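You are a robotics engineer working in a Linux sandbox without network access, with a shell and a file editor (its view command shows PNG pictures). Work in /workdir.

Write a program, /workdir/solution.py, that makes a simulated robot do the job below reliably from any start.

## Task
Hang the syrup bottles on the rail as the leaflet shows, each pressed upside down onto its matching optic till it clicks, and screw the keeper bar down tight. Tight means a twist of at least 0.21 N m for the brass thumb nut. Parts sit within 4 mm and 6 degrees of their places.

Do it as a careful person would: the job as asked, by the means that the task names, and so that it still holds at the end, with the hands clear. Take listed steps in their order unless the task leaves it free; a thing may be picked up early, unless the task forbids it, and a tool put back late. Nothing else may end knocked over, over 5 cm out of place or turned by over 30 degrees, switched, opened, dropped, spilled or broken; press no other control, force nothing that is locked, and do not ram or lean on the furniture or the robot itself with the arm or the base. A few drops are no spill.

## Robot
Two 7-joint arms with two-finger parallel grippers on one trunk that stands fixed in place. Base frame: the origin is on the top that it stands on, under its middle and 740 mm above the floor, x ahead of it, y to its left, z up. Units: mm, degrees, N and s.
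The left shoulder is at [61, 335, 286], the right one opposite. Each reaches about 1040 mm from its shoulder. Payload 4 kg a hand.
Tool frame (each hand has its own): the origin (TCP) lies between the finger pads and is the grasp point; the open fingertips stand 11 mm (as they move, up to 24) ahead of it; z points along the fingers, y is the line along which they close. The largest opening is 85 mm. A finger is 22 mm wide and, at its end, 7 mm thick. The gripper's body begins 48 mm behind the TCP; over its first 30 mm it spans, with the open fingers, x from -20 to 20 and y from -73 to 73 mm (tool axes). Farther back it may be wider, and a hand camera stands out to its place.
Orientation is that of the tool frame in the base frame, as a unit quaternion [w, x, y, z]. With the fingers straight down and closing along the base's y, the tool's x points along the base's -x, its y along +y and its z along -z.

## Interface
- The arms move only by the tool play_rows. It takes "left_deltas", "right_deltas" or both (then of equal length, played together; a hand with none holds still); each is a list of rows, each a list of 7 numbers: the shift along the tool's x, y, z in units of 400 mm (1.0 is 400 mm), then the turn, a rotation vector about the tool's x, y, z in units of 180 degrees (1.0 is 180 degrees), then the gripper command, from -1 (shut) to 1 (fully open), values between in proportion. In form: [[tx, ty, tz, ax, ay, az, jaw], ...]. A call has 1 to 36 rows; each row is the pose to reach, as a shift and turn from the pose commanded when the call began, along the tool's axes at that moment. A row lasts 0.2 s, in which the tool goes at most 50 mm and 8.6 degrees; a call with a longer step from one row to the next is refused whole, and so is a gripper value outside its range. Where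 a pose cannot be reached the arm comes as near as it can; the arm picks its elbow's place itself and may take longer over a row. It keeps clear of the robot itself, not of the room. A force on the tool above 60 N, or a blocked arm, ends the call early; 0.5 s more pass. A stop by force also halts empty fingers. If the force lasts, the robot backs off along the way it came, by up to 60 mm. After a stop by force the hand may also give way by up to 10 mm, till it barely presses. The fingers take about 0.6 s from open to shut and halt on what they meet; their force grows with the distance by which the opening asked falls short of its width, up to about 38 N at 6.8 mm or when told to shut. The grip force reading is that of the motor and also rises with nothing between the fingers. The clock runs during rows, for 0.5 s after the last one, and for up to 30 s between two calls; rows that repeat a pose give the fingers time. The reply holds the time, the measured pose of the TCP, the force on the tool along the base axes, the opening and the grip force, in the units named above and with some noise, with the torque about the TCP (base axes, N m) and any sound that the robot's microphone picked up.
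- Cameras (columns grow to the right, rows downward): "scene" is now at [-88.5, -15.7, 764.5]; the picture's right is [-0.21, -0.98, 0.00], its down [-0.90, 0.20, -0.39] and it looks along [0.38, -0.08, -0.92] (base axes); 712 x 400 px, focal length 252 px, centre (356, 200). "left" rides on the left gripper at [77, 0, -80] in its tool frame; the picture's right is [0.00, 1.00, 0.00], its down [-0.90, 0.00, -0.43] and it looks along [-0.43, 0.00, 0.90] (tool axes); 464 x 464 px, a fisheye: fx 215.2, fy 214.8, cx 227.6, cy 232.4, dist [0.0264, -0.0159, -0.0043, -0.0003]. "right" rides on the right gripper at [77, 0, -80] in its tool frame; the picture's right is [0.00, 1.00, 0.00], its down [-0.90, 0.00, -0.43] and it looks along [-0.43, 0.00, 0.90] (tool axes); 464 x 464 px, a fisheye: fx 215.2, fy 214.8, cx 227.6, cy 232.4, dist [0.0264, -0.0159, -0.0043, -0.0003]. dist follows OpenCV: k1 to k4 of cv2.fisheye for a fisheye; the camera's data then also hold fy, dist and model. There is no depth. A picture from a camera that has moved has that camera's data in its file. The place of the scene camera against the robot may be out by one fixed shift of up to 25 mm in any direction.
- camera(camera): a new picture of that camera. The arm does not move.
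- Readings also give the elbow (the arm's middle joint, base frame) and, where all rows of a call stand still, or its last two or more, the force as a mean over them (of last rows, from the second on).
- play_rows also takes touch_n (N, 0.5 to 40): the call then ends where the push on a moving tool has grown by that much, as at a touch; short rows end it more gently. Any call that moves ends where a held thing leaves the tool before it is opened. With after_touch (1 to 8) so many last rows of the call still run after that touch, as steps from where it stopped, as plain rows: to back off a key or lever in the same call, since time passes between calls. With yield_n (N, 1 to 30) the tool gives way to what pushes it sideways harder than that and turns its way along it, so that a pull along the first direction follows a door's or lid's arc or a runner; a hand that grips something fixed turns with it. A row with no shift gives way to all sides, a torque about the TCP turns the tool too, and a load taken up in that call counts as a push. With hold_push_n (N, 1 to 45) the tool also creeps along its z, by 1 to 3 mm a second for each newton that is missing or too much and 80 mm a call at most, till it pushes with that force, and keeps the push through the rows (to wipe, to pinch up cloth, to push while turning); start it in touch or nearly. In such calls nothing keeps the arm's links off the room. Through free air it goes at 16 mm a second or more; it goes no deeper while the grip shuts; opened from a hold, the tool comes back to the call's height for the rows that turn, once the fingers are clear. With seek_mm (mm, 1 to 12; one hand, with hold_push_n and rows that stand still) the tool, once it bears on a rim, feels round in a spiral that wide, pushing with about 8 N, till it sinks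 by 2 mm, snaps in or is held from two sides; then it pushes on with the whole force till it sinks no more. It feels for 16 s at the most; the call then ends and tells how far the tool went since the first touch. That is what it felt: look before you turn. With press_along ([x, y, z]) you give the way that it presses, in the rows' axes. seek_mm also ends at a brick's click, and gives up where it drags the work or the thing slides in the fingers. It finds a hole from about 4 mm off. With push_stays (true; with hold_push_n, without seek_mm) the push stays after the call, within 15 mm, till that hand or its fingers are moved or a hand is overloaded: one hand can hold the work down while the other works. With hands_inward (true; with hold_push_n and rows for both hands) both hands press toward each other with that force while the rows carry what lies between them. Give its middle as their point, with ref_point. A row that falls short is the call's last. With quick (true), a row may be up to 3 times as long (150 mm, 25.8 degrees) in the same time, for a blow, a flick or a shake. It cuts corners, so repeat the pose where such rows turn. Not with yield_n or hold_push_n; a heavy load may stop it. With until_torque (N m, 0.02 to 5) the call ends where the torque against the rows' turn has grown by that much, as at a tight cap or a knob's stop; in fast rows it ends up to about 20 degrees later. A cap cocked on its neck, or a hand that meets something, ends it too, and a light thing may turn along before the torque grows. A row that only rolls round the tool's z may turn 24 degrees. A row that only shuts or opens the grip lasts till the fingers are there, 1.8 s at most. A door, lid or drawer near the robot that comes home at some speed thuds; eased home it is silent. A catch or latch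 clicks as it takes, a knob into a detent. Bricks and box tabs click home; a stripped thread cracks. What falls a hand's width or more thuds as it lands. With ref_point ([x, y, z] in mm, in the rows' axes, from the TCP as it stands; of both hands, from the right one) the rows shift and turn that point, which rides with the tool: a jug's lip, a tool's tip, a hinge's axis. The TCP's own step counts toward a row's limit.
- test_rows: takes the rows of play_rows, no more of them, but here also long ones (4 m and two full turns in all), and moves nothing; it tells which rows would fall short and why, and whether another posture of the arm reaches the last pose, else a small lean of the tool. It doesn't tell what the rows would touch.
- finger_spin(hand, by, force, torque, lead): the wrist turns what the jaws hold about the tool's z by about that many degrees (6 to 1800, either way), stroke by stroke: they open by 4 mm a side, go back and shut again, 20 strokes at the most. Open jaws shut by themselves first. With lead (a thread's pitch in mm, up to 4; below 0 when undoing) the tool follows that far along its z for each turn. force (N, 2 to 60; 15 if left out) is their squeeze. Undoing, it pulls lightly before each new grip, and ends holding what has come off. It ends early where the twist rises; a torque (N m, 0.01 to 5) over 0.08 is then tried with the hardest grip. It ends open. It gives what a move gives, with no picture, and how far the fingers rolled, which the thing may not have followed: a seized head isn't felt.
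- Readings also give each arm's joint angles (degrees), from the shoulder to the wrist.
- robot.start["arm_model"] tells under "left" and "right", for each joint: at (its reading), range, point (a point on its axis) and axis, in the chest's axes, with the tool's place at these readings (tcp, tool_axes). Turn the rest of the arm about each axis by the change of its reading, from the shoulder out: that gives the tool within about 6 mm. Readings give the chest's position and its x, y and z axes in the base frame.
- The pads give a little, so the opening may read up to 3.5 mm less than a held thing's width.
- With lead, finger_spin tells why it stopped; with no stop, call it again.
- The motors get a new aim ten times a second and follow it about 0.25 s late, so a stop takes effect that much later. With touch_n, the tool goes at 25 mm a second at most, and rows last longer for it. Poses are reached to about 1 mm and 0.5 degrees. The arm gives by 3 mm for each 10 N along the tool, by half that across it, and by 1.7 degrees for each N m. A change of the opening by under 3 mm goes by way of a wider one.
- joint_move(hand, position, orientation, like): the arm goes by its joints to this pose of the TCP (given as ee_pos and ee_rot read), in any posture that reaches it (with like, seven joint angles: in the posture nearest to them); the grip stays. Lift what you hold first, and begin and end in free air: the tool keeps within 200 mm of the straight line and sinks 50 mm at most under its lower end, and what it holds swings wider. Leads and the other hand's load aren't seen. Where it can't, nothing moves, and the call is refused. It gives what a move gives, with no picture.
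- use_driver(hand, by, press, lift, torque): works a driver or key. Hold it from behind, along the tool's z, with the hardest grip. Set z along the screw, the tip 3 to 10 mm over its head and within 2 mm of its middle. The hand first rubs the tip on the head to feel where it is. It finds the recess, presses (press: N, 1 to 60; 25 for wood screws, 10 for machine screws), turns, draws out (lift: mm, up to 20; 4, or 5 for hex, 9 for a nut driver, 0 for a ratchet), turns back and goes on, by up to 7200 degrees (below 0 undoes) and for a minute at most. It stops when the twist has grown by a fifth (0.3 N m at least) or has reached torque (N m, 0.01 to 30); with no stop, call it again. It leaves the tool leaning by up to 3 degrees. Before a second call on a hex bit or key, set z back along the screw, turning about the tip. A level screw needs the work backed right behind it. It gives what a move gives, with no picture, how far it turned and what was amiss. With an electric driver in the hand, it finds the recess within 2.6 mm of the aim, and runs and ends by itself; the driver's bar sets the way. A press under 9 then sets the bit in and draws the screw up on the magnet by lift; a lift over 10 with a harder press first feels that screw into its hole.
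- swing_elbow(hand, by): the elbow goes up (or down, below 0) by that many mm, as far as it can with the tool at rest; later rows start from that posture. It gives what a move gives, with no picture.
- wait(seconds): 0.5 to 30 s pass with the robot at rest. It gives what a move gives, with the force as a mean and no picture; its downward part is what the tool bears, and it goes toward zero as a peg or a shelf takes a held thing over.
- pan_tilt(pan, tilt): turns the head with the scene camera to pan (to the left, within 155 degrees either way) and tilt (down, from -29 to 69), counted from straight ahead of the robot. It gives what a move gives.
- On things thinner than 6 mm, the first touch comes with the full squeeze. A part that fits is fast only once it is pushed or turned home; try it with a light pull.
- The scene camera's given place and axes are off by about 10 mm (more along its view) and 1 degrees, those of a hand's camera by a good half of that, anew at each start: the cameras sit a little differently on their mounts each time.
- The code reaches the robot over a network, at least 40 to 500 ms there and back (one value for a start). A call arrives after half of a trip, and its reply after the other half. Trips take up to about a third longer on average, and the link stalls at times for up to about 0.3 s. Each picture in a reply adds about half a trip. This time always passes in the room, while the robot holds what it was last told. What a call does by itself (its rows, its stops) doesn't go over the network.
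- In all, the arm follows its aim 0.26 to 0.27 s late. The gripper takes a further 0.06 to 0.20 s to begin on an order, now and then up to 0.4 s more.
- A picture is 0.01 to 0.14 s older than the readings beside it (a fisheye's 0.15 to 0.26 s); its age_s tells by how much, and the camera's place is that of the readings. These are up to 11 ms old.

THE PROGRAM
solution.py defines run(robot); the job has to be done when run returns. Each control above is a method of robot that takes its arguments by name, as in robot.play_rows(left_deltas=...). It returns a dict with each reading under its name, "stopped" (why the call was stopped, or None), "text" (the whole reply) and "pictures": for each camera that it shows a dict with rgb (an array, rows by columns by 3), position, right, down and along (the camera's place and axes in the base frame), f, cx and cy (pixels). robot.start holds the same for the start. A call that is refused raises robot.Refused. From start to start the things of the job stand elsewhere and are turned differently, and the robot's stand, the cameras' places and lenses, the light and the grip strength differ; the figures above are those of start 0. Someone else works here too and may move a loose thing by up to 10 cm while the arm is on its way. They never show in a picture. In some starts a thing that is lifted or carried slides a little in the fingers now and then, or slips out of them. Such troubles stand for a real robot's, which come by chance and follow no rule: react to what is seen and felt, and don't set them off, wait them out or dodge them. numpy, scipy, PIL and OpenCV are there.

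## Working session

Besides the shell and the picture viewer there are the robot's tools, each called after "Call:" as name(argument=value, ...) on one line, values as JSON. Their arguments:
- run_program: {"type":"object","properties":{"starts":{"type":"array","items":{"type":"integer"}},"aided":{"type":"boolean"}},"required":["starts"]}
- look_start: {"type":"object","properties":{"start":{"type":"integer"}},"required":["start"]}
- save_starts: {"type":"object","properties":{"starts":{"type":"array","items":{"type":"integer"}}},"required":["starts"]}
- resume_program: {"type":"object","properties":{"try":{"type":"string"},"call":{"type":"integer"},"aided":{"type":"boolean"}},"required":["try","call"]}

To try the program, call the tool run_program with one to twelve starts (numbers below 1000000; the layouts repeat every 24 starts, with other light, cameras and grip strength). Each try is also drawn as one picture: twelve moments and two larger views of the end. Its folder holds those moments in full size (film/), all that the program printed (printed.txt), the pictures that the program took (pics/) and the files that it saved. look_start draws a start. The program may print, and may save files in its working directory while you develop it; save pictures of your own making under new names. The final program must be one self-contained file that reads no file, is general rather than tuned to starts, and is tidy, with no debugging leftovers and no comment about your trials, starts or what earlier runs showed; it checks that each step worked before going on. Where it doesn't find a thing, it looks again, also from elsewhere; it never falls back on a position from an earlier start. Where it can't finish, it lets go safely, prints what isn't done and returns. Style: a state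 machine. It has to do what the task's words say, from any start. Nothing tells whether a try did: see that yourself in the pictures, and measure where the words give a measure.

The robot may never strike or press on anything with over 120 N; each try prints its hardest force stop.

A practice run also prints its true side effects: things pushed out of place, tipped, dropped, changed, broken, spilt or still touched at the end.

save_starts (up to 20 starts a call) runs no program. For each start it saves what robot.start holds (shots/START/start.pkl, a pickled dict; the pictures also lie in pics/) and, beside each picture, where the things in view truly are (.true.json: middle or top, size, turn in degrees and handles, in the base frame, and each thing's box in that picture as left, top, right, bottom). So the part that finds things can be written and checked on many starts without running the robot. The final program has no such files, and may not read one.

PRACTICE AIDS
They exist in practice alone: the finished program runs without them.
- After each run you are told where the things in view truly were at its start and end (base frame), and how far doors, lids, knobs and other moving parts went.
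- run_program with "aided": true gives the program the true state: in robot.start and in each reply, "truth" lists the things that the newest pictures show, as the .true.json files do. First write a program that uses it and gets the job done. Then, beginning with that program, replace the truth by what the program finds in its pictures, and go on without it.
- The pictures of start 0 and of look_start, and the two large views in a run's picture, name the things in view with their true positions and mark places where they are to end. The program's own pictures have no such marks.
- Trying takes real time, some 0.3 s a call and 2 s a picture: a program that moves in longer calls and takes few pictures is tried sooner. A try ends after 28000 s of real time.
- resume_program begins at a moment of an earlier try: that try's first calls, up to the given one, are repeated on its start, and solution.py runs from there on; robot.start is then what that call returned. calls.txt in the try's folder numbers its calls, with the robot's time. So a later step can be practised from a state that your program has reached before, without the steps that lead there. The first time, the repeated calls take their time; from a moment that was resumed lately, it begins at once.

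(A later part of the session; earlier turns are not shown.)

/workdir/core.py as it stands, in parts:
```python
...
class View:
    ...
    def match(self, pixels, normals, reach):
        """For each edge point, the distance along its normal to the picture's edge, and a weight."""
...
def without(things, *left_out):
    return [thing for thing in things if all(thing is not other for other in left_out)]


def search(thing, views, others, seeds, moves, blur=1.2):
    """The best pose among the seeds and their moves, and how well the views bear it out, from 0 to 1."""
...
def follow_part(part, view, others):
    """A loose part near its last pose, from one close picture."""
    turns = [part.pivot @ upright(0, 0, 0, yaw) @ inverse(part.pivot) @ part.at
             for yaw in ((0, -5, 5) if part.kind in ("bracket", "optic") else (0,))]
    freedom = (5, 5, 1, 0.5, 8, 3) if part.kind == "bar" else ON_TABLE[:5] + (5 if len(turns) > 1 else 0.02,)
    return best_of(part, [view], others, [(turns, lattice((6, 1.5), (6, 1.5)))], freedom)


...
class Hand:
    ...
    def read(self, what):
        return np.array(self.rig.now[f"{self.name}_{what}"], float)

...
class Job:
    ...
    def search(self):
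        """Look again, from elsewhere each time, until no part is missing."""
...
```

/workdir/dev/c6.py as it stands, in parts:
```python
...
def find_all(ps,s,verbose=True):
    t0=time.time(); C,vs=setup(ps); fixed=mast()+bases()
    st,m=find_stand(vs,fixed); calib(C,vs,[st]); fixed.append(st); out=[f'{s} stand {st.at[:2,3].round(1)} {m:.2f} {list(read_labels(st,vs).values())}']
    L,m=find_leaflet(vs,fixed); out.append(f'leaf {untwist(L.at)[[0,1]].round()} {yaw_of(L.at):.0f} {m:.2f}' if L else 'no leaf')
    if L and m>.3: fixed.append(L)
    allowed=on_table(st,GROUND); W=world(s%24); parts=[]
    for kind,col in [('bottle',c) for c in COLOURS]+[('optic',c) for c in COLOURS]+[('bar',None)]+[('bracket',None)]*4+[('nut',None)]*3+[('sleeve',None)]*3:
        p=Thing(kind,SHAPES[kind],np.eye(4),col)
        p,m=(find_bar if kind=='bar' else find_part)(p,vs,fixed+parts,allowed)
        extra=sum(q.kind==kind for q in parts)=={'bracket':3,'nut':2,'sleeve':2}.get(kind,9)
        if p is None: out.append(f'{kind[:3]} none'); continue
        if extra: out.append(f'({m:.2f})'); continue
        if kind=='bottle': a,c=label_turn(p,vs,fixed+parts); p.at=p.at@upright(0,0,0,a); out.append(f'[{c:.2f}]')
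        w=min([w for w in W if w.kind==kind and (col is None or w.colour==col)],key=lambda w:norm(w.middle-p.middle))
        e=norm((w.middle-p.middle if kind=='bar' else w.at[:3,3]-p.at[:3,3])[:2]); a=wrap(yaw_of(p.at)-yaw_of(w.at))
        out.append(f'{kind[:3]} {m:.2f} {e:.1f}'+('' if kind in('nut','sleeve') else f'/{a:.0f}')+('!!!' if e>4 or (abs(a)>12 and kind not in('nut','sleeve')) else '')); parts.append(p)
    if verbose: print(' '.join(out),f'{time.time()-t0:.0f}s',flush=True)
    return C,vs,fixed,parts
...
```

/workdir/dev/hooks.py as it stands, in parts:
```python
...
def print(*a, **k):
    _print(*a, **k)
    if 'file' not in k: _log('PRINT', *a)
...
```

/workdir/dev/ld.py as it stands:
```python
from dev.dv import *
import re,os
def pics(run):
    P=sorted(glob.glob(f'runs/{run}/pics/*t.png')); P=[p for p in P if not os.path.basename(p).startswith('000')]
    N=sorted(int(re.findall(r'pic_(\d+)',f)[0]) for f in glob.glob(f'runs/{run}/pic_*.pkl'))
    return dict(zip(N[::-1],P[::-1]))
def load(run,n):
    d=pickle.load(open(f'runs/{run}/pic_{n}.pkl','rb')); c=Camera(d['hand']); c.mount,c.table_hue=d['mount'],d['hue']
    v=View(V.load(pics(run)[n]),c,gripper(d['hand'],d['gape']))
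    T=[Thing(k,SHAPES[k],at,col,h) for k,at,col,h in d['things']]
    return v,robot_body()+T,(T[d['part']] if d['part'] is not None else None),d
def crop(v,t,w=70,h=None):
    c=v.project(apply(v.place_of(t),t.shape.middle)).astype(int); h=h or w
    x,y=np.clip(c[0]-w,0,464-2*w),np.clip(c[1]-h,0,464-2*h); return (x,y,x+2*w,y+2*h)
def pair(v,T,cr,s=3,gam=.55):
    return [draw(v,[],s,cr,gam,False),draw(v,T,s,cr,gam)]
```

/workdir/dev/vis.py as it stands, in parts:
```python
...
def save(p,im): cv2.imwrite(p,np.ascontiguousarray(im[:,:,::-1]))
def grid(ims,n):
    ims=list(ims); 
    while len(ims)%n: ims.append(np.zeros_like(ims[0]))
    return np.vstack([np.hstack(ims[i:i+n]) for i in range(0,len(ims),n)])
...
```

```bash
cd /workdir && export OMP_NUM_THREADS=1 OPENBLAS_NUM_THREADS=1; sed -i 's/allowed=on_table(st,GROUND)/allowed=S.free_ground/; s/if p.kind==.bottle.: p.at=upright.*$/pass/' dev/c7.py; (python -m dev.c7 $(ls runs | grep -E "^010" | head -6) & python -m dev.c7 $(ls runs | grep -E "^010" | tail -6) ; wait); python -m dev.r6 020_start5{3,4,5,6,8,9} 019* 2>&1 | grep sleeve; python -m dev.r6 020_start5{3,4,5,6,8,9} 2>&1 | grep sleeve
```

```text
48 stand [130. -90.] 0.76 leaf [-121. -462.] 0.71 rest [220.   0.] 0.67 0.9/2.3 0.9/2.3 [130. -90.] -0.06 min 0.61 17+4s
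54 stand [ 180. -240.] 0.60 leaf [  54. -637.] 0.69 rest [221.  -1.] 0.60 0.9/1.6 0.8/1.4 [ 180. -240.] -0.02 min 0.55 20+4s
49 stand [ 180. -240.] 0.60 leaf [ -74. -605.] 0.74 rest [220.  -1.] 0.62 0.9/1.8 0.8/1.2 [ 179. -240.] 0.12 min 0.56 15+5s
55 stand [ 180. -240.] 0.57 leaf [ -58. -646.] 0.74 rest [221.  -1.] 0.48 1.6/2.5 1.3/2.0 [ 180. -240.] -0.06 min 0.58 15+4s
56 stand [ 180. -241.] 0.69 leaf [   2. -631.] 0.81 rest [221.   0.] 0.73 yellow bottle 1/5!!! red bottle 1/7!!! 1.0/2.8 0.8/1.7 [ 180. -240.] 0.16 min 0.59 13+4s
50 stand [ 180. -240.] 0.63 leaf [ -22. -630.] 0.79 rest [220.  -0.] 0.56 red bottle 0/6!!! 0.9/1.7 0.9/1.3 [ 180. -240.] 0.17 min 0.60 16+5s
57 stand [ 180. -240.] 0.69 leaf [  27. -636.] 0.76 rest [220.  -0.] 0.69 1.3/1.9 1.1/1.8 [ 180. -240.] 0.04 min 0.61 14+4s
51 stand [ 180. -240.] 0.59 leaf [ -63. -634.] 0.79 rest [220.  -1.] 0.63 1.0/2.5 1.0/2.0 [ 180. -241.] 0.18 min 0.60 15+4s
58 stand [ 181. -240.] 0.62 leaf [-103. -619.] 0.70 rest [220.  -0.] 0.67 1.0/3.1 0.9/3.1 [ 180. -240.] 0.08 min 0.60 13+4s
52 stand [130. -90.] 0.72 leaf [ -90. -406.] 0.68 rest [220.  -0.] 0.75 0.8/1.8 0.8/1.6 [130. -90.] -0.13 min 0.55 14+4s
59 stand [ 179. -240.] 0.72 leaf [ -76. -617.] 0.76 rest [223.  -1.] 0.52 0.9/2.1 1.1/2.3 [ 179. -240.] -0.03 min 0.57 15+4s
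53 stand [ 179. -240.] 0.65 leaf [ -37. -607.] 0.78 rest [220.  -0.] 0.56 0.8/1.4 red bottle 1/7!!! 0.8/1.4 [ 179. -240.] 0.07 min 0.63 16+4s
('off14', 'sleeve') 31 [0.34 0.34 0.32 0.31 0.3  0.3  0.3  0.3 ] 0.24
('off30', 'sleeve') 31 [0.35 0.35 0.31 0.31 0.29 0.25 0.2  0.19] 0.15
('off70', 'sleeve') 24 [0.33 0.18 0.15 0.1  0.09 0.09 0.08 0.06] 0.03
('seat', 'sleeve') 10 [0.55 0.6  0.6  0.61 0.64 0.66 0.69 0.71] 0.65
('there', 'sleeve') 32 [0.59 0.63 0.63 0.64 0.64 0.64 0.65 0.65] 0.65
```

```bash
cd /workdir && cat > dev/lint.py <<'E'
import ast,sys,builtins,re
src=open(sys.argv[1]).read(); tree=ast.parse(src)
defs=set(dir(builtins)); attrs=set()
for n in ast.walk(tree):
    if isinstance(n,(ast.FunctionDef,ast.ClassDef)): defs.add(n.name)
    elif isinstance(n,ast.Name) and not isinstance(n.ctx,ast.Load): defs.add(n.id)
    elif isinstance(n,ast.arg): defs.add(n.arg)
    elif isinstance(n,ast.alias): defs.add((n.asname or n.name).split('.')[0])
    elif isinstance(n,ast.ExceptHandler) and n.name: defs.add(n.name)
print('undefined',{n.id for n in ast.walk(tree) if isinstance(n,ast.Name) and n.id not in defs})
for c in [n for n in tree.body if isinstance(n,ast.ClassDef)]:
    own={n.name for n in c.body if isinstance(n,ast.FunctionDef)}|{t.id for n in c.body if isinstance(n,ast.Assign) for t in ast.walk(n) if isinstance(t,ast.Name)}
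    A=[n for n in ast.walk(c) if isinstance(n,ast.Attribute) and isinstance(n.value,ast.Name) and n.value.id=='self']
    own|={n.attr for n in A if not isinstance(n.ctx,ast.Load)}
    bad={n.attr for n in A}-own
    if bad: print(c.name,'undefined attrs',bad)
names=[n.name for n in ast.walk(tree) if isinstance(n,(ast.FunctionDef,ast.ClassDef))]+[t.id for n in tree.body if isinstance(n,ast.Assign) for x in n.targets for t in ast.walk(x) if isinstance(t,ast.Name)]
print('unused',[n for n in names if len(re.findall(r'\b'+n+r'\b',src))<2 and not n.startswith('__')])
print('long lines',sum(len(l)>120 for l in src.split('\n')),'max',max(map(len,src.split('\n'))))
E
python dev/lint.py core.py
```

```text
undefined set()
unused []
long lines 22 max 136
```

Call:
run_program(starts=[60,61,62,63,64,65,66,67,68,69,70,71], aided=true)

```text
start 60: the simulator could not run this start; take another

start 61: the simulator could not run this start; take another

start 62: the program ran to its end; ended at 1991 s after 667 calls; force stops 0; side effects: none; picture: runs/021_start62/film.png
truly, at the start (base frame, mm): rail bracket middle [222.0, -664.0, 21.0], turned -103.0 degrees; red optic middle [332.0, -636.0, 52.0], turned 129.0 degrees; rail bracket middle [382.0, -533.0, 21.0], turned 139.0 degrees; yellow optic middle [249.0, -509.0, 52.0], turned 173.0 degrees; rail bracket middle [295.0, -159.0, 21.0], turned -167.0 degrees; green optic middle [309.0, -414.0, 52.0], turned -93.0 degrees; spacer sleeve middle [225.0, -39.0, 23.0], turned -66.0 degrees; spacer sleeve middle [168.0, -36.0, 23.0], turned 148.0 degrees; keeper bar middle [426.0, -210.0, 16.0], turned 86.0 degrees; red syrup bottle middle [187.0, 189.0, 75.0], turned -58.0 degrees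; yellow syrup bottle middle [344.0, 53.0, 75.0], turned -85.0 degrees; green syrup bottle middle [205.0, 33.0, 75.0], turned -93.0 degrees; brass thumb nut middle [87.0, 56.0, 9.0], turned 25.0 degrees; brass thumb nut middle [430.0, 47.0, 9.0], turned -37.0 degrees
truly, at the end (base frame, mm): rail bracket middle [157.0, -153.0, 67.0], turned 90.0 degrees; red optic middle [193.0, -329.0, 72.0], turned 90.0 degrees; rail bracket middle [157.0, -329.0, 67.0], turned 90.0 degrees; yellow optic middle [193.0, -241.0, 72.0], turned 90.0 degrees; rail bracket middle [157.0, -240.0, 67.0], turned 90.0 degrees; green optic middle [193.0, -153.0, 72.0], turned 90.0 degrees; spacer sleeve middle [201.0, -84.0, 231.0], turned -65.0 degrees; spacer sleeve middle [201.0, -395.0, 231.0], turned -31.0 degrees; keeper bar middle [201.0, -239.0, 258.0], turned 90.0 degrees; red syrup bottle middle [207.0, -329.0, 175.0], turned 91.0 degrees; yellow syrup bottle middle [207.0, -240.0, 175.0], turned 91.0 degrees; green syrup bottle middle [207.0, -152.0, 175.0], turned 90.0 degrees; brass thumb nut middle [200.0, -85.0, 271.0], turned 21.0 degrees; brass thumb nut middle [200.0, -395.0, 271.0], turned -162.0 degrees; leaflet middle [-34.0, -623.0, 133.0], turned 78.0 degrees
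Trouble: the bracket did not go home.
Done: the bottles hang, and both nuts are tight.

start 63: the simulator could not run this start; take another

start 64: the simulator could not run this start; take another

start 65: the simulator could not run this start; take another

start 66: the simulator could not run this start; take another

start 67: the simulator could not run this start; take another

start 68: the simulator could not run this start; take another

start 69: the simulator could not run this start; take another

start 70: the program did not end by itself; ended at 2344 s after 902 calls; force stops 0; side effects: none; picture: runs/021_start70/film.png
truly, at the start (base frame, mm): rail bracket middle [376.0, -438.0, 21.0], turned -56.0 degrees; red optic middle [267.0, -434.0, 52.0], turned 164.0 degrees; rail bracket middle [140.0, -395.0, 21.0], turned 42.0 degrees; yellow optic middle [340.0, -332.0, 52.0], turned -67.0 degrees; rail bracket middle [316.0, 72.0, 21.0], turned 171.0 degrees; green optic middle [290.0, -229.0, 52.0], turned -103.0 degrees; spacer sleeve middle [187.0, 322.0, 23.0], turned 49.0 degrees; spacer sleeve middle [409.0, 206.0, 23.0], turned 86.0 degrees; keeper bar middle [440.0, 4.0, 11.0], turned 90.0 degrees; red syrup bottle middle [379.0, 348.0, 75.0], turned -57.0 degrees; yellow syrup bottle middle [335.0, 246.0, 75.0], turned -74.0 degrees; green syrup bottle middle [147.0, 221.0, 75.0], turned -99.0 degrees; brass thumb nut middle [290.0, 131.0, 9.0], turned -150.0 degrees; brass thumb nut middle [57.0, 208.0, 9.0], turned -135.0 degrees
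truly, at the end (base frame, mm): rail bracket middle [157.0, 48.0, 67.0], turned 90.0 degrees; red optic middle [193.0, -129.0, 72.0], turned 90.0 degrees; rail bracket middle [157.0, -129.0, 67.0], turned 90.0 degrees; yellow optic middle [193.0, -41.0, 72.0], turned 90.0 degrees; rail bracket middle [157.0, -41.0, 67.0], turned 90.0 degrees; green optic middle [193.0, 48.0, 72.0], turned 90.0 degrees; spacer sleeve middle [187.0, 322.0, 23.0], turned 49.0 degrees; spacer sleeve middle [409.0, 206.0, 23.0], turned 86.0 degrees; keeper bar middle [440.0, 4.0, 11.0], turned 90.0 degrees; red syrup bottle middle [207.0, -128.0, 175.0], turned 90.0 degrees; yellow syrup bottle middle [345.0, -71.0, 25.0], turned -176.0 degrees; green syrup bottle middle [207.0, 48.0, 175.0], turned 90.0 degrees; brass thumb nut middle [290.0, 131.0, 9.0], turned -150.0 degrees; brass thumb nut middle [57.0, 208.0, 9.0], turned -135.0 degrees
Trouble: the fingers met something on their way to the bracket.
Trouble: the left arm was stopped: stopped (left hand): the held thing left the tool; the commanded pose is now the measured one.
The yellow bottle has left the fingers.
Trouble: joint_move was refused: it found no way there; nothing moved.
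Trouble: joint_move was refused: it found no way there; nothing moved.
Trouble: joint_move was refused: it found no way there; nothing moved.
Trouble: joint_move was refused: it found no way there; nothing moved.
Trouble: joint_move was refused: it found no way there; nothing moved.
Trouble: joint_move was refused: it found no way there; nothing moved.
Trouble: joint_move was refused: it found no way there; nothing moved.
Trouble: joint_move was refused: it found no way there; nothing moved.

start 71: the simulator could not run this start; take another
```

```bash
cd /workdir; ls runs | tail -14; ls runs/021_start60 2>/dev/null | head; tail -5 runs/021_start70/printed.txt; tail -5 runs/021_start70/calls.txt; grep -E "^[a-z]" runs/021_start70/log.txt | sed -n '1p;20p;60p;100p;140p;$p'; grep -E "^[a-z]" runs/021_start62/log.txt | sed -n '1p;20p;60p;100p;140p;$p'; free -m; df -h . | tail -1
```

```text
020_start58
020_start59
021_start60
021_start61
021_start62
021_start63
021_start64
021_start65
021_start66
021_start67
021_start68
021_start69
021_start70
021_start71
log.txt
pic_10.pkl
pic_15.pkl
pic_25.pkl
pic_29.pkl
pic_33.pkl
pic_6.pkl
pics
printed.txt
solution.py
Trouble: joint_move was refused: it found no way there; nothing moved.
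Trouble: joint_move was refused: it found no way there; nothing moved.
Trouble: joint_move was refused: it found no way there; nothing moved.
Trouble: joint_move was refused: it found no way there; nothing moved.
Trouble: joint_move was refused: it found no way there; nothing moved.
873 2330.8 s camera
874 2337.6 s joint_move
875 2341.7 s joint_move
876 2343.2 s wait
877 2343.9 s camera
survey #0 t=0 cpu=1 wall=55:04
inspect #97 t=231 cpu=67 wall=10:36
inspect #221 t=514 cpu=104 wall=16:44
approach #369 t=881 cpu=174 wall=25:53 green bottle right green bottle [14.1 18.1] z [-7.5  6.4  1.8]
search #852 t=2276 cpu=425 wall=54:12
search #852 t=2276 cpu=425 wall=54:12
survey #0 t=0 cpu=1 wall=55:04
carry #85 t=208 cpu=70 wall=10:31
approach #217 t=546 cpu=115 wall=17:39 green optic right green optic [20.7 20.7] z [-4.8  1.3 -8.7]
carry #355 t=923 cpu=179 wall=26:45
insert #504 t=1306 cpu=223 wall=34:22
finish #662 t=1980 cpu=246 wall=49:42
               total        used        free      shared  buff/cache   available
Mem:            3991         246        3848          13          42        3745
Swap:              0           0           0
/dev/vda        252G  2.0G   80G   3% /
```

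```bash
cd /workdir && for s in 60 61 63 64 65 66 67 68 69 71; do echo "== $s $(grep -E '^[a-z]' runs/021_start$s/log.txt | tail -1 | cut -c1-80) | $(tail -2 runs/021_start$s/printed.txt | tr '\n' ' '| cut -c1-200)"; done; tail -5 runs/021_start60/log.txt | cut -c1-200; ls -la --time-style=full-iso runs/021_start60 runs/021_start62/film.png runs/021_start70/film.png; tail -8 runs/021_start70/log.txt | cut -c1-200
```

```text
== 60 survey #0 t=0 cpu=1 wall=56:07 | 
== 61 survey #0 t=0 cpu=1 wall=55:32 | 
== 63 survey #0 t=0 cpu=1 wall=56:01 | 
== 64 survey #0 t=0 cpu=1 wall=55:34 | 
== 65 survey #0 t=0 cpu=1 wall=55:58 | 
== 66 choose #33 t=79 cpu=22 wall=57:25 | 
== 67 survey #0 t=0 cpu=1 wall=55:29 | 
== 68 survey #0 t=0 cpu=1 wall=55:33 | 
== 69 survey #0 t=0 cpu=1 wall=56:03 | 
== 71 search #1342 t=3781 cpu=902 wall=28:48 | Trouble: no hand can look there. Trouble: no hand can look there. 
   #10 pic right
   #15 pic right
   #25 pic left
   #29 pic left
   #33 pic left
-rw-r--r-- 1 agent agent 1384997 1970-01-01 00:00:00.000000000 +0000 runs/021_start62/film.png
-rw-r--r-- 1 agent agent 1419149 1970-01-01 00:00:00.000000000 +0000 runs/021_start70/film.png

runs/021_start60:
total 148
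drwxr-xr-x  4 agent agent   4096 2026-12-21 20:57:25.021520901 +0000 .
drwxr-xr-x 52 agent agent   4096 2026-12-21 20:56:06.357516224 +0000 ..
drwxr-xr-x  2 agent agent   4096 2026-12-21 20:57:24.961520897 +0000 .link
-rw-r--r--  1 agent agent    129 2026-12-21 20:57:24.993520899 +0000 log.txt
-rw-r--r--  1 agent agent   2308 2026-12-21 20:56:28.962917009 +0000 pic_10.pkl
-rw-r--r--  1 agent agent   2308 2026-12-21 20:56:47.734414710 +0000 pic_15.pkl
-rw-r--r--  1 agent agent   2307 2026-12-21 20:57:09.479630330 +0000 pic_25.pkl
-rw-r--r--  1 agent agent   2307 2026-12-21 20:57:15.983669925 +0000 pic_29.pkl
-rw-r--r--  1 agent agent   2307 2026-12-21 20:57:25.029232241 +0000 pic_33.pkl
-rw-r--r--  1 agent agent   2187 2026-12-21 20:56:21.523357718 +0000 pic_6.pkl
drwxr-xr-x  2 agent agent   4096 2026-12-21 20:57:24.944474296 +0000 pics
-rw-r--r--  1 agent agent      0 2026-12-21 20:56:07.058960423 +0000 printed.txt
-rw-r--r--  1 agent agent 105047 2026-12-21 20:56:06.363544706 +0000 solution.py
   label yellow bottle -132.3 0.12
   find_part yellow bottle 0.32 [195.4 -44.8  76. ]
   #873 pic left
   label yellow bottle -132.3 0.12
   find_part yellow bottle 0.32 [195.4 -44.8  76. ]
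   #877 pic left
   label yellow bottle -132.3 0.12
   find_part yellow bottle 0.32 [195.4 -44.8  76. ]
```

```bash
cd /workdir && cat > lg <<'E'
#!/bin/sh
# lg RUN FROM TO [width] : the log between two call numbers
python3 - "$@" <<'P'
import sys,re,glob
run=glob.glob('runs/'+sys.argv[1])[0]; a,b=int(sys.argv[2]),int(sys.argv[3]); w=int(sys.argv[4]) if len(sys.argv)>4 else 170; n=0; last=None
for l in open(run+'/log.txt'):
    m=re.search(r'#(\d+)',l); n=int(m[1]) if m else n
    if not a<=n<=b or re.match(r'(release|grasp|inspect|align|insert|reach|settle|choose|set_down) |   (follow_held|home_in)',l): continue
    l=re.sub(r' +',' ',l.rstrip()).replace('[ ','[').replace(' ]',']').replace('play_rows ','').replace('| None |','').replace('stopped in row ','').replace('; the commanded pose is now the measured one','').replace('it sank and bears again, or is held from two sides','SANK').replace('hold_push_n','push').replace("'",'')
    l=re.sub(r' cpu=\d+ wall=\S+','',l); l=re.sub(r'the \w+ tool went since the first touch:','went',l); l=re.sub(r'\(\w+ hand\)','',l)
    if l!=last: print(l[:w])
    last=l
P
E
grep -n "PRINT" runs/021_start71/log.txt | cut -c1-150 | uniq -f1 | head -40; ./lg 021*71 0 100000 | grep -E "^(approach|PRINT|search)" | cut -c1-110 | head -60
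```

```text
64:PRINT Trouble: the bracket did not go home.
208:PRINT Trouble: the green optic did not go home.
424:PRINT Trouble: the fingers no longer hold the green bottle.
426:PRINT The green bottle has left the fingers.
463:PRINT Trouble: no hand can look there.
search #32 t=67
approach #32 t=67 bracket right None [10.3 7.3] z [0. 0. -10.]
approach #57 t=147 bracket right right bracket [7.3 7.3] z [-7.7 0. -6.4]
PRINT Trouble: the bracket did not go home.
PRINT Trouble: the bracket did not go home.
approach #121 t=290 bracket left middle bracket [23.6 29.7] z [-0. -1.7 -9.8]
approach #157 t=366 bracket right None [26.6 30.] z [-3.4 0. -9.4]
approach #183 t=426 bracket left left bracket [28.4 30.] z [-0. -0. -10.]
approach #214 t=494 red optic right red optic [18.4 18.4] z [-7.1 0. -7.1]
approach #248 t=575 green optic right green optic [18.6 20.7] z [-4.8 1.3 -8.7]
PRINT Trouble: the green optic did not go home.
PRINT Trouble: the green optic did not go home.
PRINT Trouble: the green optic did not go home.
approach #316 t=728 green optic right green optic [20.7 20.7] z [-4.8 1.3 -8.7]
approach #344 t=791 yellow optic left yellow optic [14.7 29.9] z [-7.1 0. -7.1]
approach #375 t=860 red bottle left None [13.6 15.2] z [0. 0. -10.]
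approach #407 t=954 red bottle left red bottle [10.6 15.2] z [-7.5 -6.4 1.8]
approach #441 t=1036 yellow bottle left None [15.6 16.8] z [0. 0. -10.]
approach #469 t=1120 yellow bottle left yellow bottle [12.6 16.8] z [-7.5 -6.4 1.8]
approach #514 t=1230 green bottle left green bottle [-0.6 3.5] z [-9.2 -3.4 1.9]
PRINT Trouble: the fingers no longer hold the green bottle.
PRINT The green bottle has left the fingers.
search #534 t=1283
PRINT Trouble: no hand can look there.
search #595 t=1461
PRINT Trouble: no hand can look there.
search #648 t=1610
PRINT Trouble: no hand can look there.
search #706 t=1771
PRINT Trouble: no hand can look there.
search #755 t=1903
PRINT Trouble: no hand can look there.
search #807 t=2060
PRINT Trouble: no hand can look there.
search #862 t=2219
PRINT Trouble: no hand can look there.
search #910 t=2417
PRINT Trouble: no hand can look there.
search #970 t=2584
PRINT Trouble: no hand can look there.
search #1024 t=2750
PRINT Trouble: no hand can look there.
search #1075 t=2912
PRINT Trouble: no hand can look there.
search #1131 t=3091
PRINT Trouble: no hand can look there.
search #1186 t=3272
PRINT Trouble: no hand can look there.
search #1240 t=3449
PRINT Trouble: no hand can look there.
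search #1291 t=3615
PRINT Trouble: no hand can look there.
search #1342 t=3781
```

View /workdir/runs/021_start70/film.png

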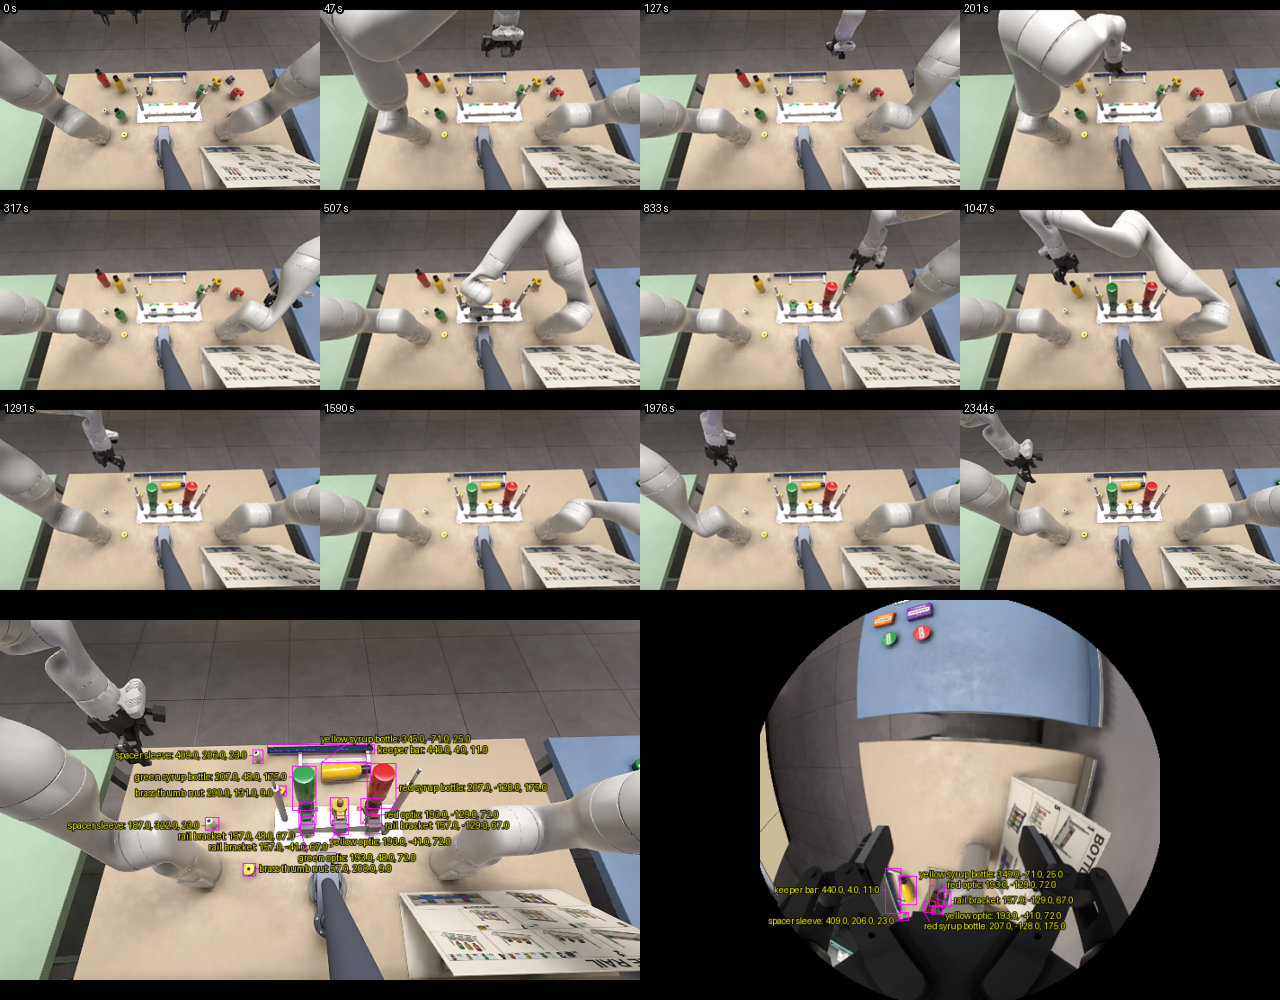

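```bash
cd /workdir && ./lg 021*71 57 121; echo; ./lg 021*71 248 345
```

```text
 #57 pic right ([380.0, -519.0, 21.0], 120.0, 0, [0.0, 42.0])
 follow_part bracket 0.74 change [0.8 0.7 0. 0. 0. 0.5]
approach #57 t=147 bracket right right bracket [7.3 7.3] z [-7.7 0. -6.4]
 #64 pic right ([380.0, -519.0, 21.0], 120.0, 0, [0.0, 42.0])
 follow_part bracket 0.66 change [-3.8 -3.3 0. -0. -0. 6.2]
 #66 {touch_n: 5} pos [398.8 -507.4 36.8] F [-0.6 -0.9 0.4] w 51.5 
carry #68 t=174
 #73 pic right ([160.0, -327.0, 124.0], 88.0, 0, [103.0, 145.0])
 sight: move [1.9 0.2 -57.9] seat off [0. 0. 0.] in hand [-1. 0. 0.2 -0. -0.4 0.] home [184.3 -327.2 82.2]
 #76 pic right ([162.0, -328.0, 109.0], 89.0, 1, [88.0, 130.0])
 sight: move [-0.5 0.9 -43.4] seat off [0. 0. -0.] in hand [-1.1 0. -0.1 -0. -0.4 0.] home [184.2 -327.4 81.7]
 #84 {touch_n: 4} pos [186.2 -327.8 117.3] F [1.8 -2.5 1.7] w 34.6 | 2 : TOUCH |
 #85 {push: 15, seek_mm: 4} pos [184.5 -328. 101.8] F [-1. -0.5 1.2] w 33.8 | 8 : SANK | went [-1.3, -0.3, -15.7]
 #86 {touch_n: 25} pos [184.4 -328.5 138.5] F [-0.1 -0.6 -1.7] w 33.8 
 proud 56.8 off [0.2 -1.1] tool [-43.1 1.1 -37.]
PRINT Trouble: the bracket did not go home.
recover #86 t=220
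carry #86 t=220
 #89 pic right ([160.0, -328.0, 123.0], 89.0, 1, [102.0, 145.0])
 sight: move [1.4 1. -57.3] seat off [0. 0. 0.] in hand [-0.9 0. 0. -0. -0.4 0.] home [184.1 -327. 82.2]
 #92 pic right ([162.0, -327.0, 110.0], 89.0, 1, [88.0, 131.0])
 sight: move [-0.2 -0.3 -44.4] seat off [0. 0. -0.] in hand [-1.1 0. -0. -0. -0.5 0.] home [184.6 -327.3 81.9]
 #100 {touch_n: 4} pos [185.8 -327.9 117.5] F [0.9 -4.1 0.8] w 33.8 | 3 : TOUCH |
 #101 {push: 15, seek_mm: 4} pos [180.2 -326.9 85.2] F [0.4 0.4 2.1] w 33.8 | 8 : SANK | went [-5.6, 0.4, -32.0]
 #102 {touch_n: 25} pos [179.2 -327.2 138.2] F [-0.1 -0.1 0.4] w 33.8 
 proud 56.3 off [-5.4 0.1] tool [-46.4 -0.1 -32.5]
PRINT Trouble: the bracket did not go home.
recover #102 t=255
carry #102 t=255
 #105 pic right ([160.0, -327.0, 124.0], 89.0, 1, [102.0, 145.0])
 sight: move [1.2 0.2 -58.1] seat off [0. 0. 0.] in hand [-0.9 0. 0. -0. -0.4 0.] home [184.5 -327.1 82.]
 #108 pic right ([162.0, -328.0, 109.0], 88.0, 1, [88.0, 131.0])
 sight: move [-0.8 0.5 -44.2] seat off [0. 0. -0.] in hand [-1. 0. -0. -0. -0.5 0.] home [184.3 -327.3 81.7]
 #116 {touch_n: 4} pos [184. -327.6 117.5] F [-1.7 -1.8 0.4] w 33.8 | 2 : TOUCH |
 #117 {push: 15, seek_mm: 4} pos [180.1 -328.4 83.7] F [-1.2 0.4 2.8] w 33.8 | 8 : SANK | went [-4.1, -1.2, -33.5]
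 proud 2.0 off [-4.2 -1.1] tool [-4.3 1.1 1.9]
 #121 pic right ([157.0, -328.0, 67.0], 90.0, 1, [46.0, 88.0])
 seated 0.57
approach #121 t=290 bracket left middle bracket [23.6 29.7] z [-0. -1.7 -9.8]

 #248 pic right ([192.0, -328.0, 72.0], 90.0, 3, [19.0, 125.0])
 seated 0.79
approach #248 t=575 green optic right green optic [18.6 20.7] z [-4.8 1.3 -8.7]
 #254 pic right ([369.0, -654.0, 52.0], 68.0, 0, [0.0, 103.0])
 follow_part green optic 0.75 change [-2.3 1. 0. -0. -0. 1.3]
 #256 {touch_n: 5} pos [377.9 -657.9 60.9] F [0.5 -0.3 0.1] w 59.6 
carry #258 t=610
 #262 pic right ([193.0, -151.0, 115.0], 87.0, 2, [63.0, 168.0])
 sight: move [-0.4 1.5 -45.2] seat off [0.2 0.8 -0.] in hand [1.9 0. 0.8 0. -0.1 -0.] home [203.1 -150.9 83.6]
 #265 pic right ([193.0, -151.0, 102.0], 87.0, 2, [49.0, 154.0])
 sight: move [0. 1.3 -31.8] seat off [0.2 1.3 -0.] in hand [2. 0. 0.7 0. -0.1 -0.] home [202.9 -150.5 83.7]
 #273 {touch_n: 4} pos [204.3 -150.4 109.5] F [1. 0. 1.2] w 41.0 | 2 : TOUCH |
 #274 {push: 10, seek_mm: 4} pos [203.8 -152.5 95.9] F [0.5 -0.1 1.] w 41.0 | 8 : SANK | went [-0.6, -2.3, -13.3]
 #275 {touch_n: 25} pos [204.4 -153. 128.3] F [1.1 -1.2 -1.1] w 41.0 
 proud 44.6 off [1.5 -2.5] tool [-20.4 2. -39.7]
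PRINT Trouble: the green optic did not go home.
recover #275 t=647
carry #275 t=647
 #278 pic right ([194.0, -151.0, 117.0], 87.0, 6, [62.0, 171.0])
 sight: move [6.4 0.2 -39.2] seat off [0.2 1.4 -0.] in hand [-1. 0. 9.7 0. -0.1 -0.] home [209.9 -152.1 89.9]
 #281 pic right ([199.0, -151.0, 110.0], 87.0, 6, [56.0, 165.0])
 sight: move [-2.2 -1.1 -34.4] seat off [0. -0.4 0.] in hand [1. 0. 6.6 0. 0.2 -0.] home [206.9 -153.1 88.3]
 #289 {touch_n: 4} pos [206.2 -153.1 113.4] F [-3.3 -0.2 0.] w 41.0 | 2 : TOUCH |
 #290 {push: 10, seek_mm: 4} pos [206.6 -152.9 103.8] F [-1.3 -0.4 1.7] w 41.0 | 8 : SANK | went [-0.6, 0.1, -8.6]
 #291 {touch_n: 25} pos [207.1 -153.7 133.3] F [0.3 0. -0.2] w 41.0 
 proud 45.0 off [0.2 -0.6] tool [-22.4 0.6 -39.1]
PRINT Trouble: the green optic did not go home.
recover #291 t=674
carry #291 t=674
 #294 pic right ([194.0, -152.0, 116.0], 87.0, 8, [61.0, 172.0])
 sight: move [2.9 0. -39.4] seat off [0.1 -0.2 0.3] in hand [1.4 0. 6.9 0. 0.2 -0.] home [206.4 -152.7 88.6]
 #297 pic right ([197.0, -151.0, 109.0], 87.0, 8, [53.0, 165.0])
 sight: move [0.5 0.2 -32.2] seat off [0.3 0.8 0.3] in hand [1.5 0. 7.1 0. 0.1 -0.] home [206.5 -151.6 89.]
 #305 {touch_n: 4} pos [206.5 -152.4 108.] F [-0.2 -0.6 0.] w 41.0 | 4 : TOUCH |
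 #306 {push: 10, seek_mm: 4} pos [203. -152.4 97.7] F [0. -0.7 1.9] w 41.0 | 8 : SANK | went [-3.5, 0.0, -9.7]
 #307 {touch_n: 25} pos [203.8 -151.5 135.1] F [-0.9 0.4 -1.6] w 41.0 
 proud 46.1 off [-2.7 0.1] tool [-25.3 0.6 -38.6]
PRINT Trouble: the green optic did not go home.
recover #307 t=707
carry #307 t=707
 #310 pic right ([313.0, -200.0, 95.0], 87.0, 8, [39.0, 151.0])
 #312 {touch_n: 3} pos [325.9 -200.4 67.9] F [0.6 -0.3 2.] w 41.0 | 9 : TOUCH |
 #316 pic right ([315.0, -199.0, 52.0], 88.0, 0, [0.0, 103.0])
 follow_part green optic 0.75 change [-0.7 -0.1 0. 0. -0. -0.9]
approach #316 t=728 green optic right green optic [20.7 20.7] z [-4.8 1.3 -8.7]
 #321 pic right ([315.0, -199.0, 52.0], 88.0, 0, [0.0, 103.0])
 follow_part green optic 0.82 change [3.3 0.2 0. 0. -0. -2.3]
 #323 {touch_n: 5} pos [327.3 -200.3 61.6] F [0.6 -0.6 0.8] w 59.2 
carry #325 t=761
 #328 pic right ([190.0, -151.0, 118.0], 91.0, 0, [67.0, 170.0])
 sight: move [1.5 -0.7 -45.9] seat off [-0.4 -0.5 0.1] in hand [0.7 0. 1.4 0. 0.1 0.] home [204.8 -152.8 82.9]
 #331 pic right ([191.0, -152.0, 104.0], 90.0, 0, [52.0, 155.0])
 sight: move [2.8 0.7 -31.3] seat off [1.5 -0.2 -0.] in hand [0.6 0. 1.6 0. 0. 0.] home [207. -153. 82.9]
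 #339 {touch_n: 4} pos [206.4 -151.9 81.4] F [0.6 -0.5 -0.6] w 41.6 
 #340 {push: 10} pos [206.5 -151.9 69.8] F [-0.9 -1.2 9.9] w 41.6 
 proud -13.1 off [-0.5 1.1] tool [-5.9 0.9 11.7]
 #344 pic right ([194.0, -151.0, 60.0], 90.0, 0, [8.0, 111.0])
 seated 0.61
approach #344 t=791 yellow optic left yellow optic [14.7 29.9] z [-7.1 0. -7.1]
```

```bash
cd /workdir && export OMP_NUM_THREADS=1 OPENBLAS_NUM_THREADS=1; cat > dev/tr.py <<'E'
import pickle,sys,glob,re,numpy as np
run=glob.glob('runs/'+sys.argv[1])[0]; key=sys.argv[2]; a,b=map(int,sys.argv[3:5])
last=None
for n in sorted(int(re.findall(r'pic_(\d+)',f)[0]) for f in glob.glob(run+'/pic_*.pkl')):
    if a<=n<=b:
        T=pickle.load(open(f'{run}/pic_{n}.pkl','rb'))['truth'] or []
        s=' '.join(f"{[int(x) for x in t['centre']]}/{t['yaw']:.0f}/{t['tilt']}" for t in T if key in t['name'])
        if s!=last: print(n,s)
        last=s
E
python dev/tr.py 021*71 bracket 200 380;  python -m dev.q5 x 021*71:254 021*71:265 021*71:278 021*71:281 021*71:297 021*71:328 021*71:331 021*71:344
```

```text
201 [157, -328, 67]/90/1 [157, -153, 110]/90/0 [157, -239, 67]/90/1
214 [157, -328, 67]/90/1 [157, -153, 67]/90/1 [157, -239, 67]/90/1
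278 [157, -328, 67]/90/1 [158, -150, 98]/88/3 [157, -239, 67]/90/1
281 [157, -328, 67]/90/1 [161, -150, 95]/89/11 [157, -239, 67]/90/1
294 [157, -328, 67]/90/1 [157, -150, 68]/90/5 [157, -239, 67]/90/1
297 [157, -328, 67]/90/1 [157, -150, 68]/90/4 [157, -239, 67]/90/1
310 [157, -328, 67]/90/1 [265, -209, 18]/27/90 [157, -239, 67]/90/1
375 [157, -328, 67]/90/1 [265, -209, 18]/27/90 [157, -240, 67]/90/1
```

View /workdir/v/a.png

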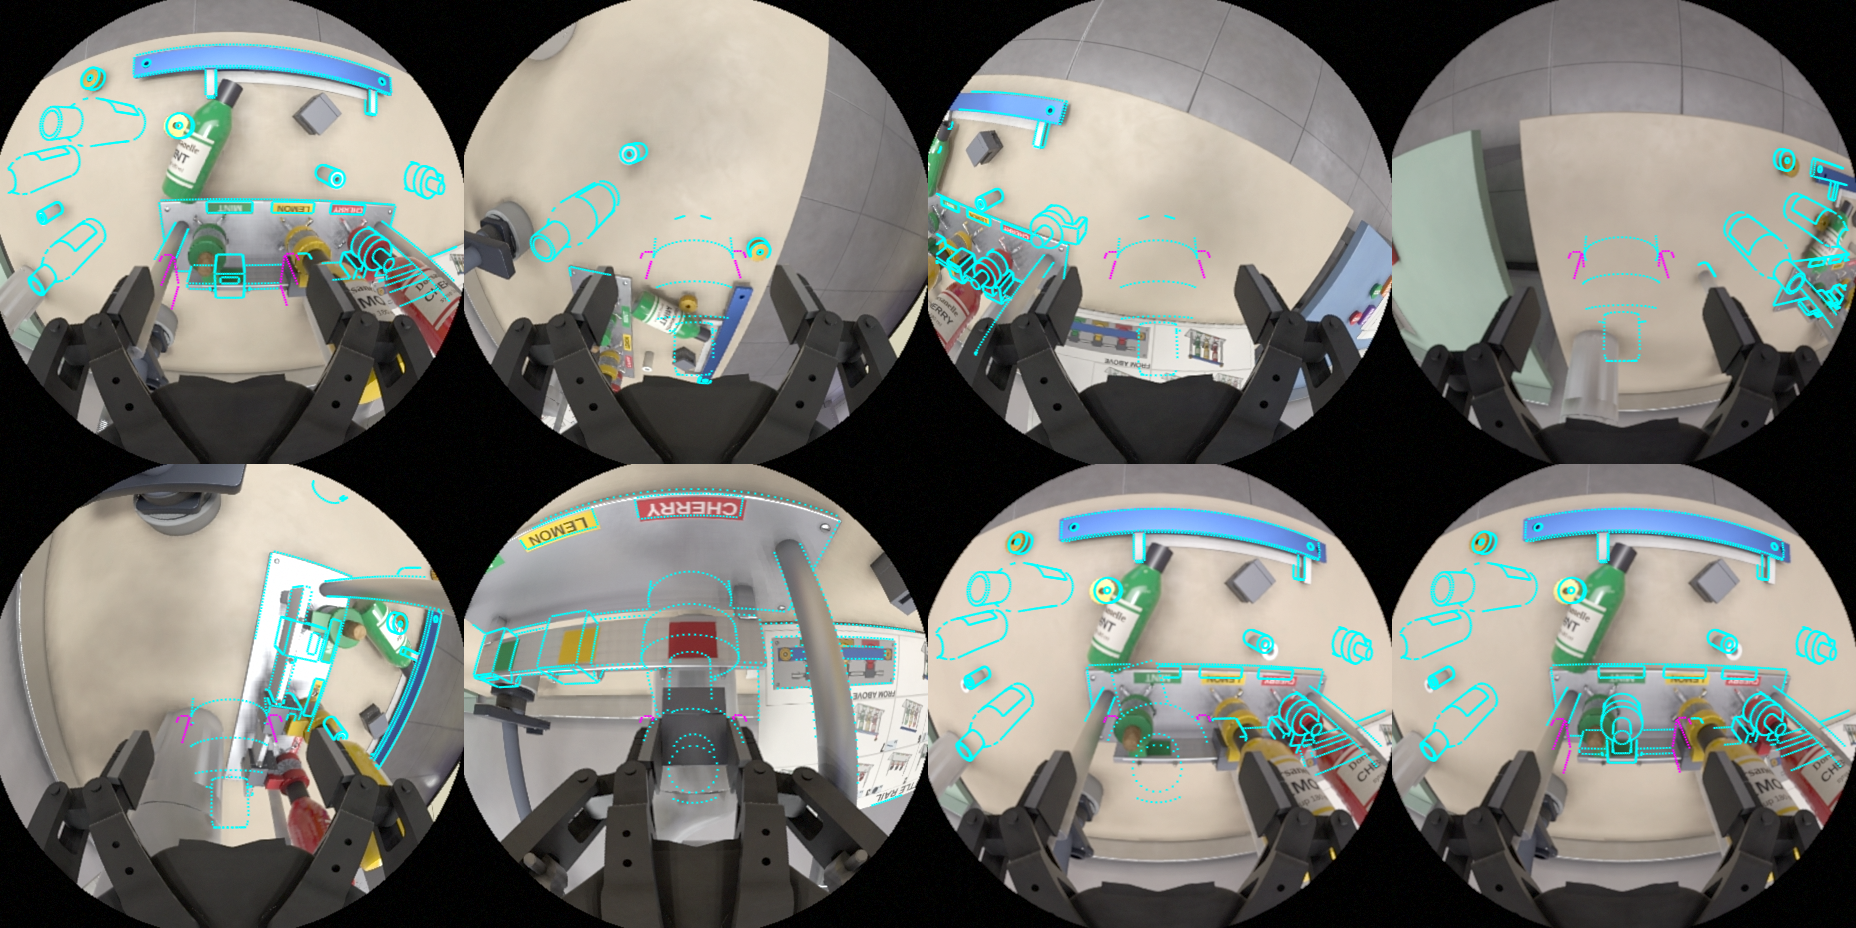

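```bash
cd /workdir && export OMP_NUM_THREADS=1 OPENBLAS_NUM_THREADS=1; python - <<'E'
s=open('dev/ld.py').read()
s=s.replace("P=sorted(glob.glob(f'runs/{run}/pics/*t.png'));","P=sorted(glob.glob(f'runs/{run}/pics/*t.png'),key=lambda p:int(os.path.basename(p).split('_')[0]));")
s=s.replace("    return dict(zip(N[::-1],P[::-1]))","    return dict(zip(N[::-1],P[::-1])) if int(run[:3])<21 else dict(zip(N,P[len(P)-len(N):] if len(P)>len(N)+1 else P))")
open('dev/ld.py','w').write(s)
E
cat > dev/r7.py <<'E'
from dev.ld import *
import sys
ims=[]; w=int(sys.argv[1])
for a in sys.argv[2:]:
    r,n=a.split(':'); v,T,p,d=load(glob.glob(f'runs/{r}')[0][5:],int(n))
    if p is not None and not p.hand and p.kind!='bar': p.at=follow_part(p,v,without(T,p))[0].at
    ims+=pair(v,T,crop(v,p,w) if w<232 else (0,0,464,464),max(1,232//w),.6)
V.save('v/a.png',V.grid(ims,4))
E
python -m dev.r7 110 021*71:254 021*71:265 021*71:64 021*71:76
```

```text
(no output)
```

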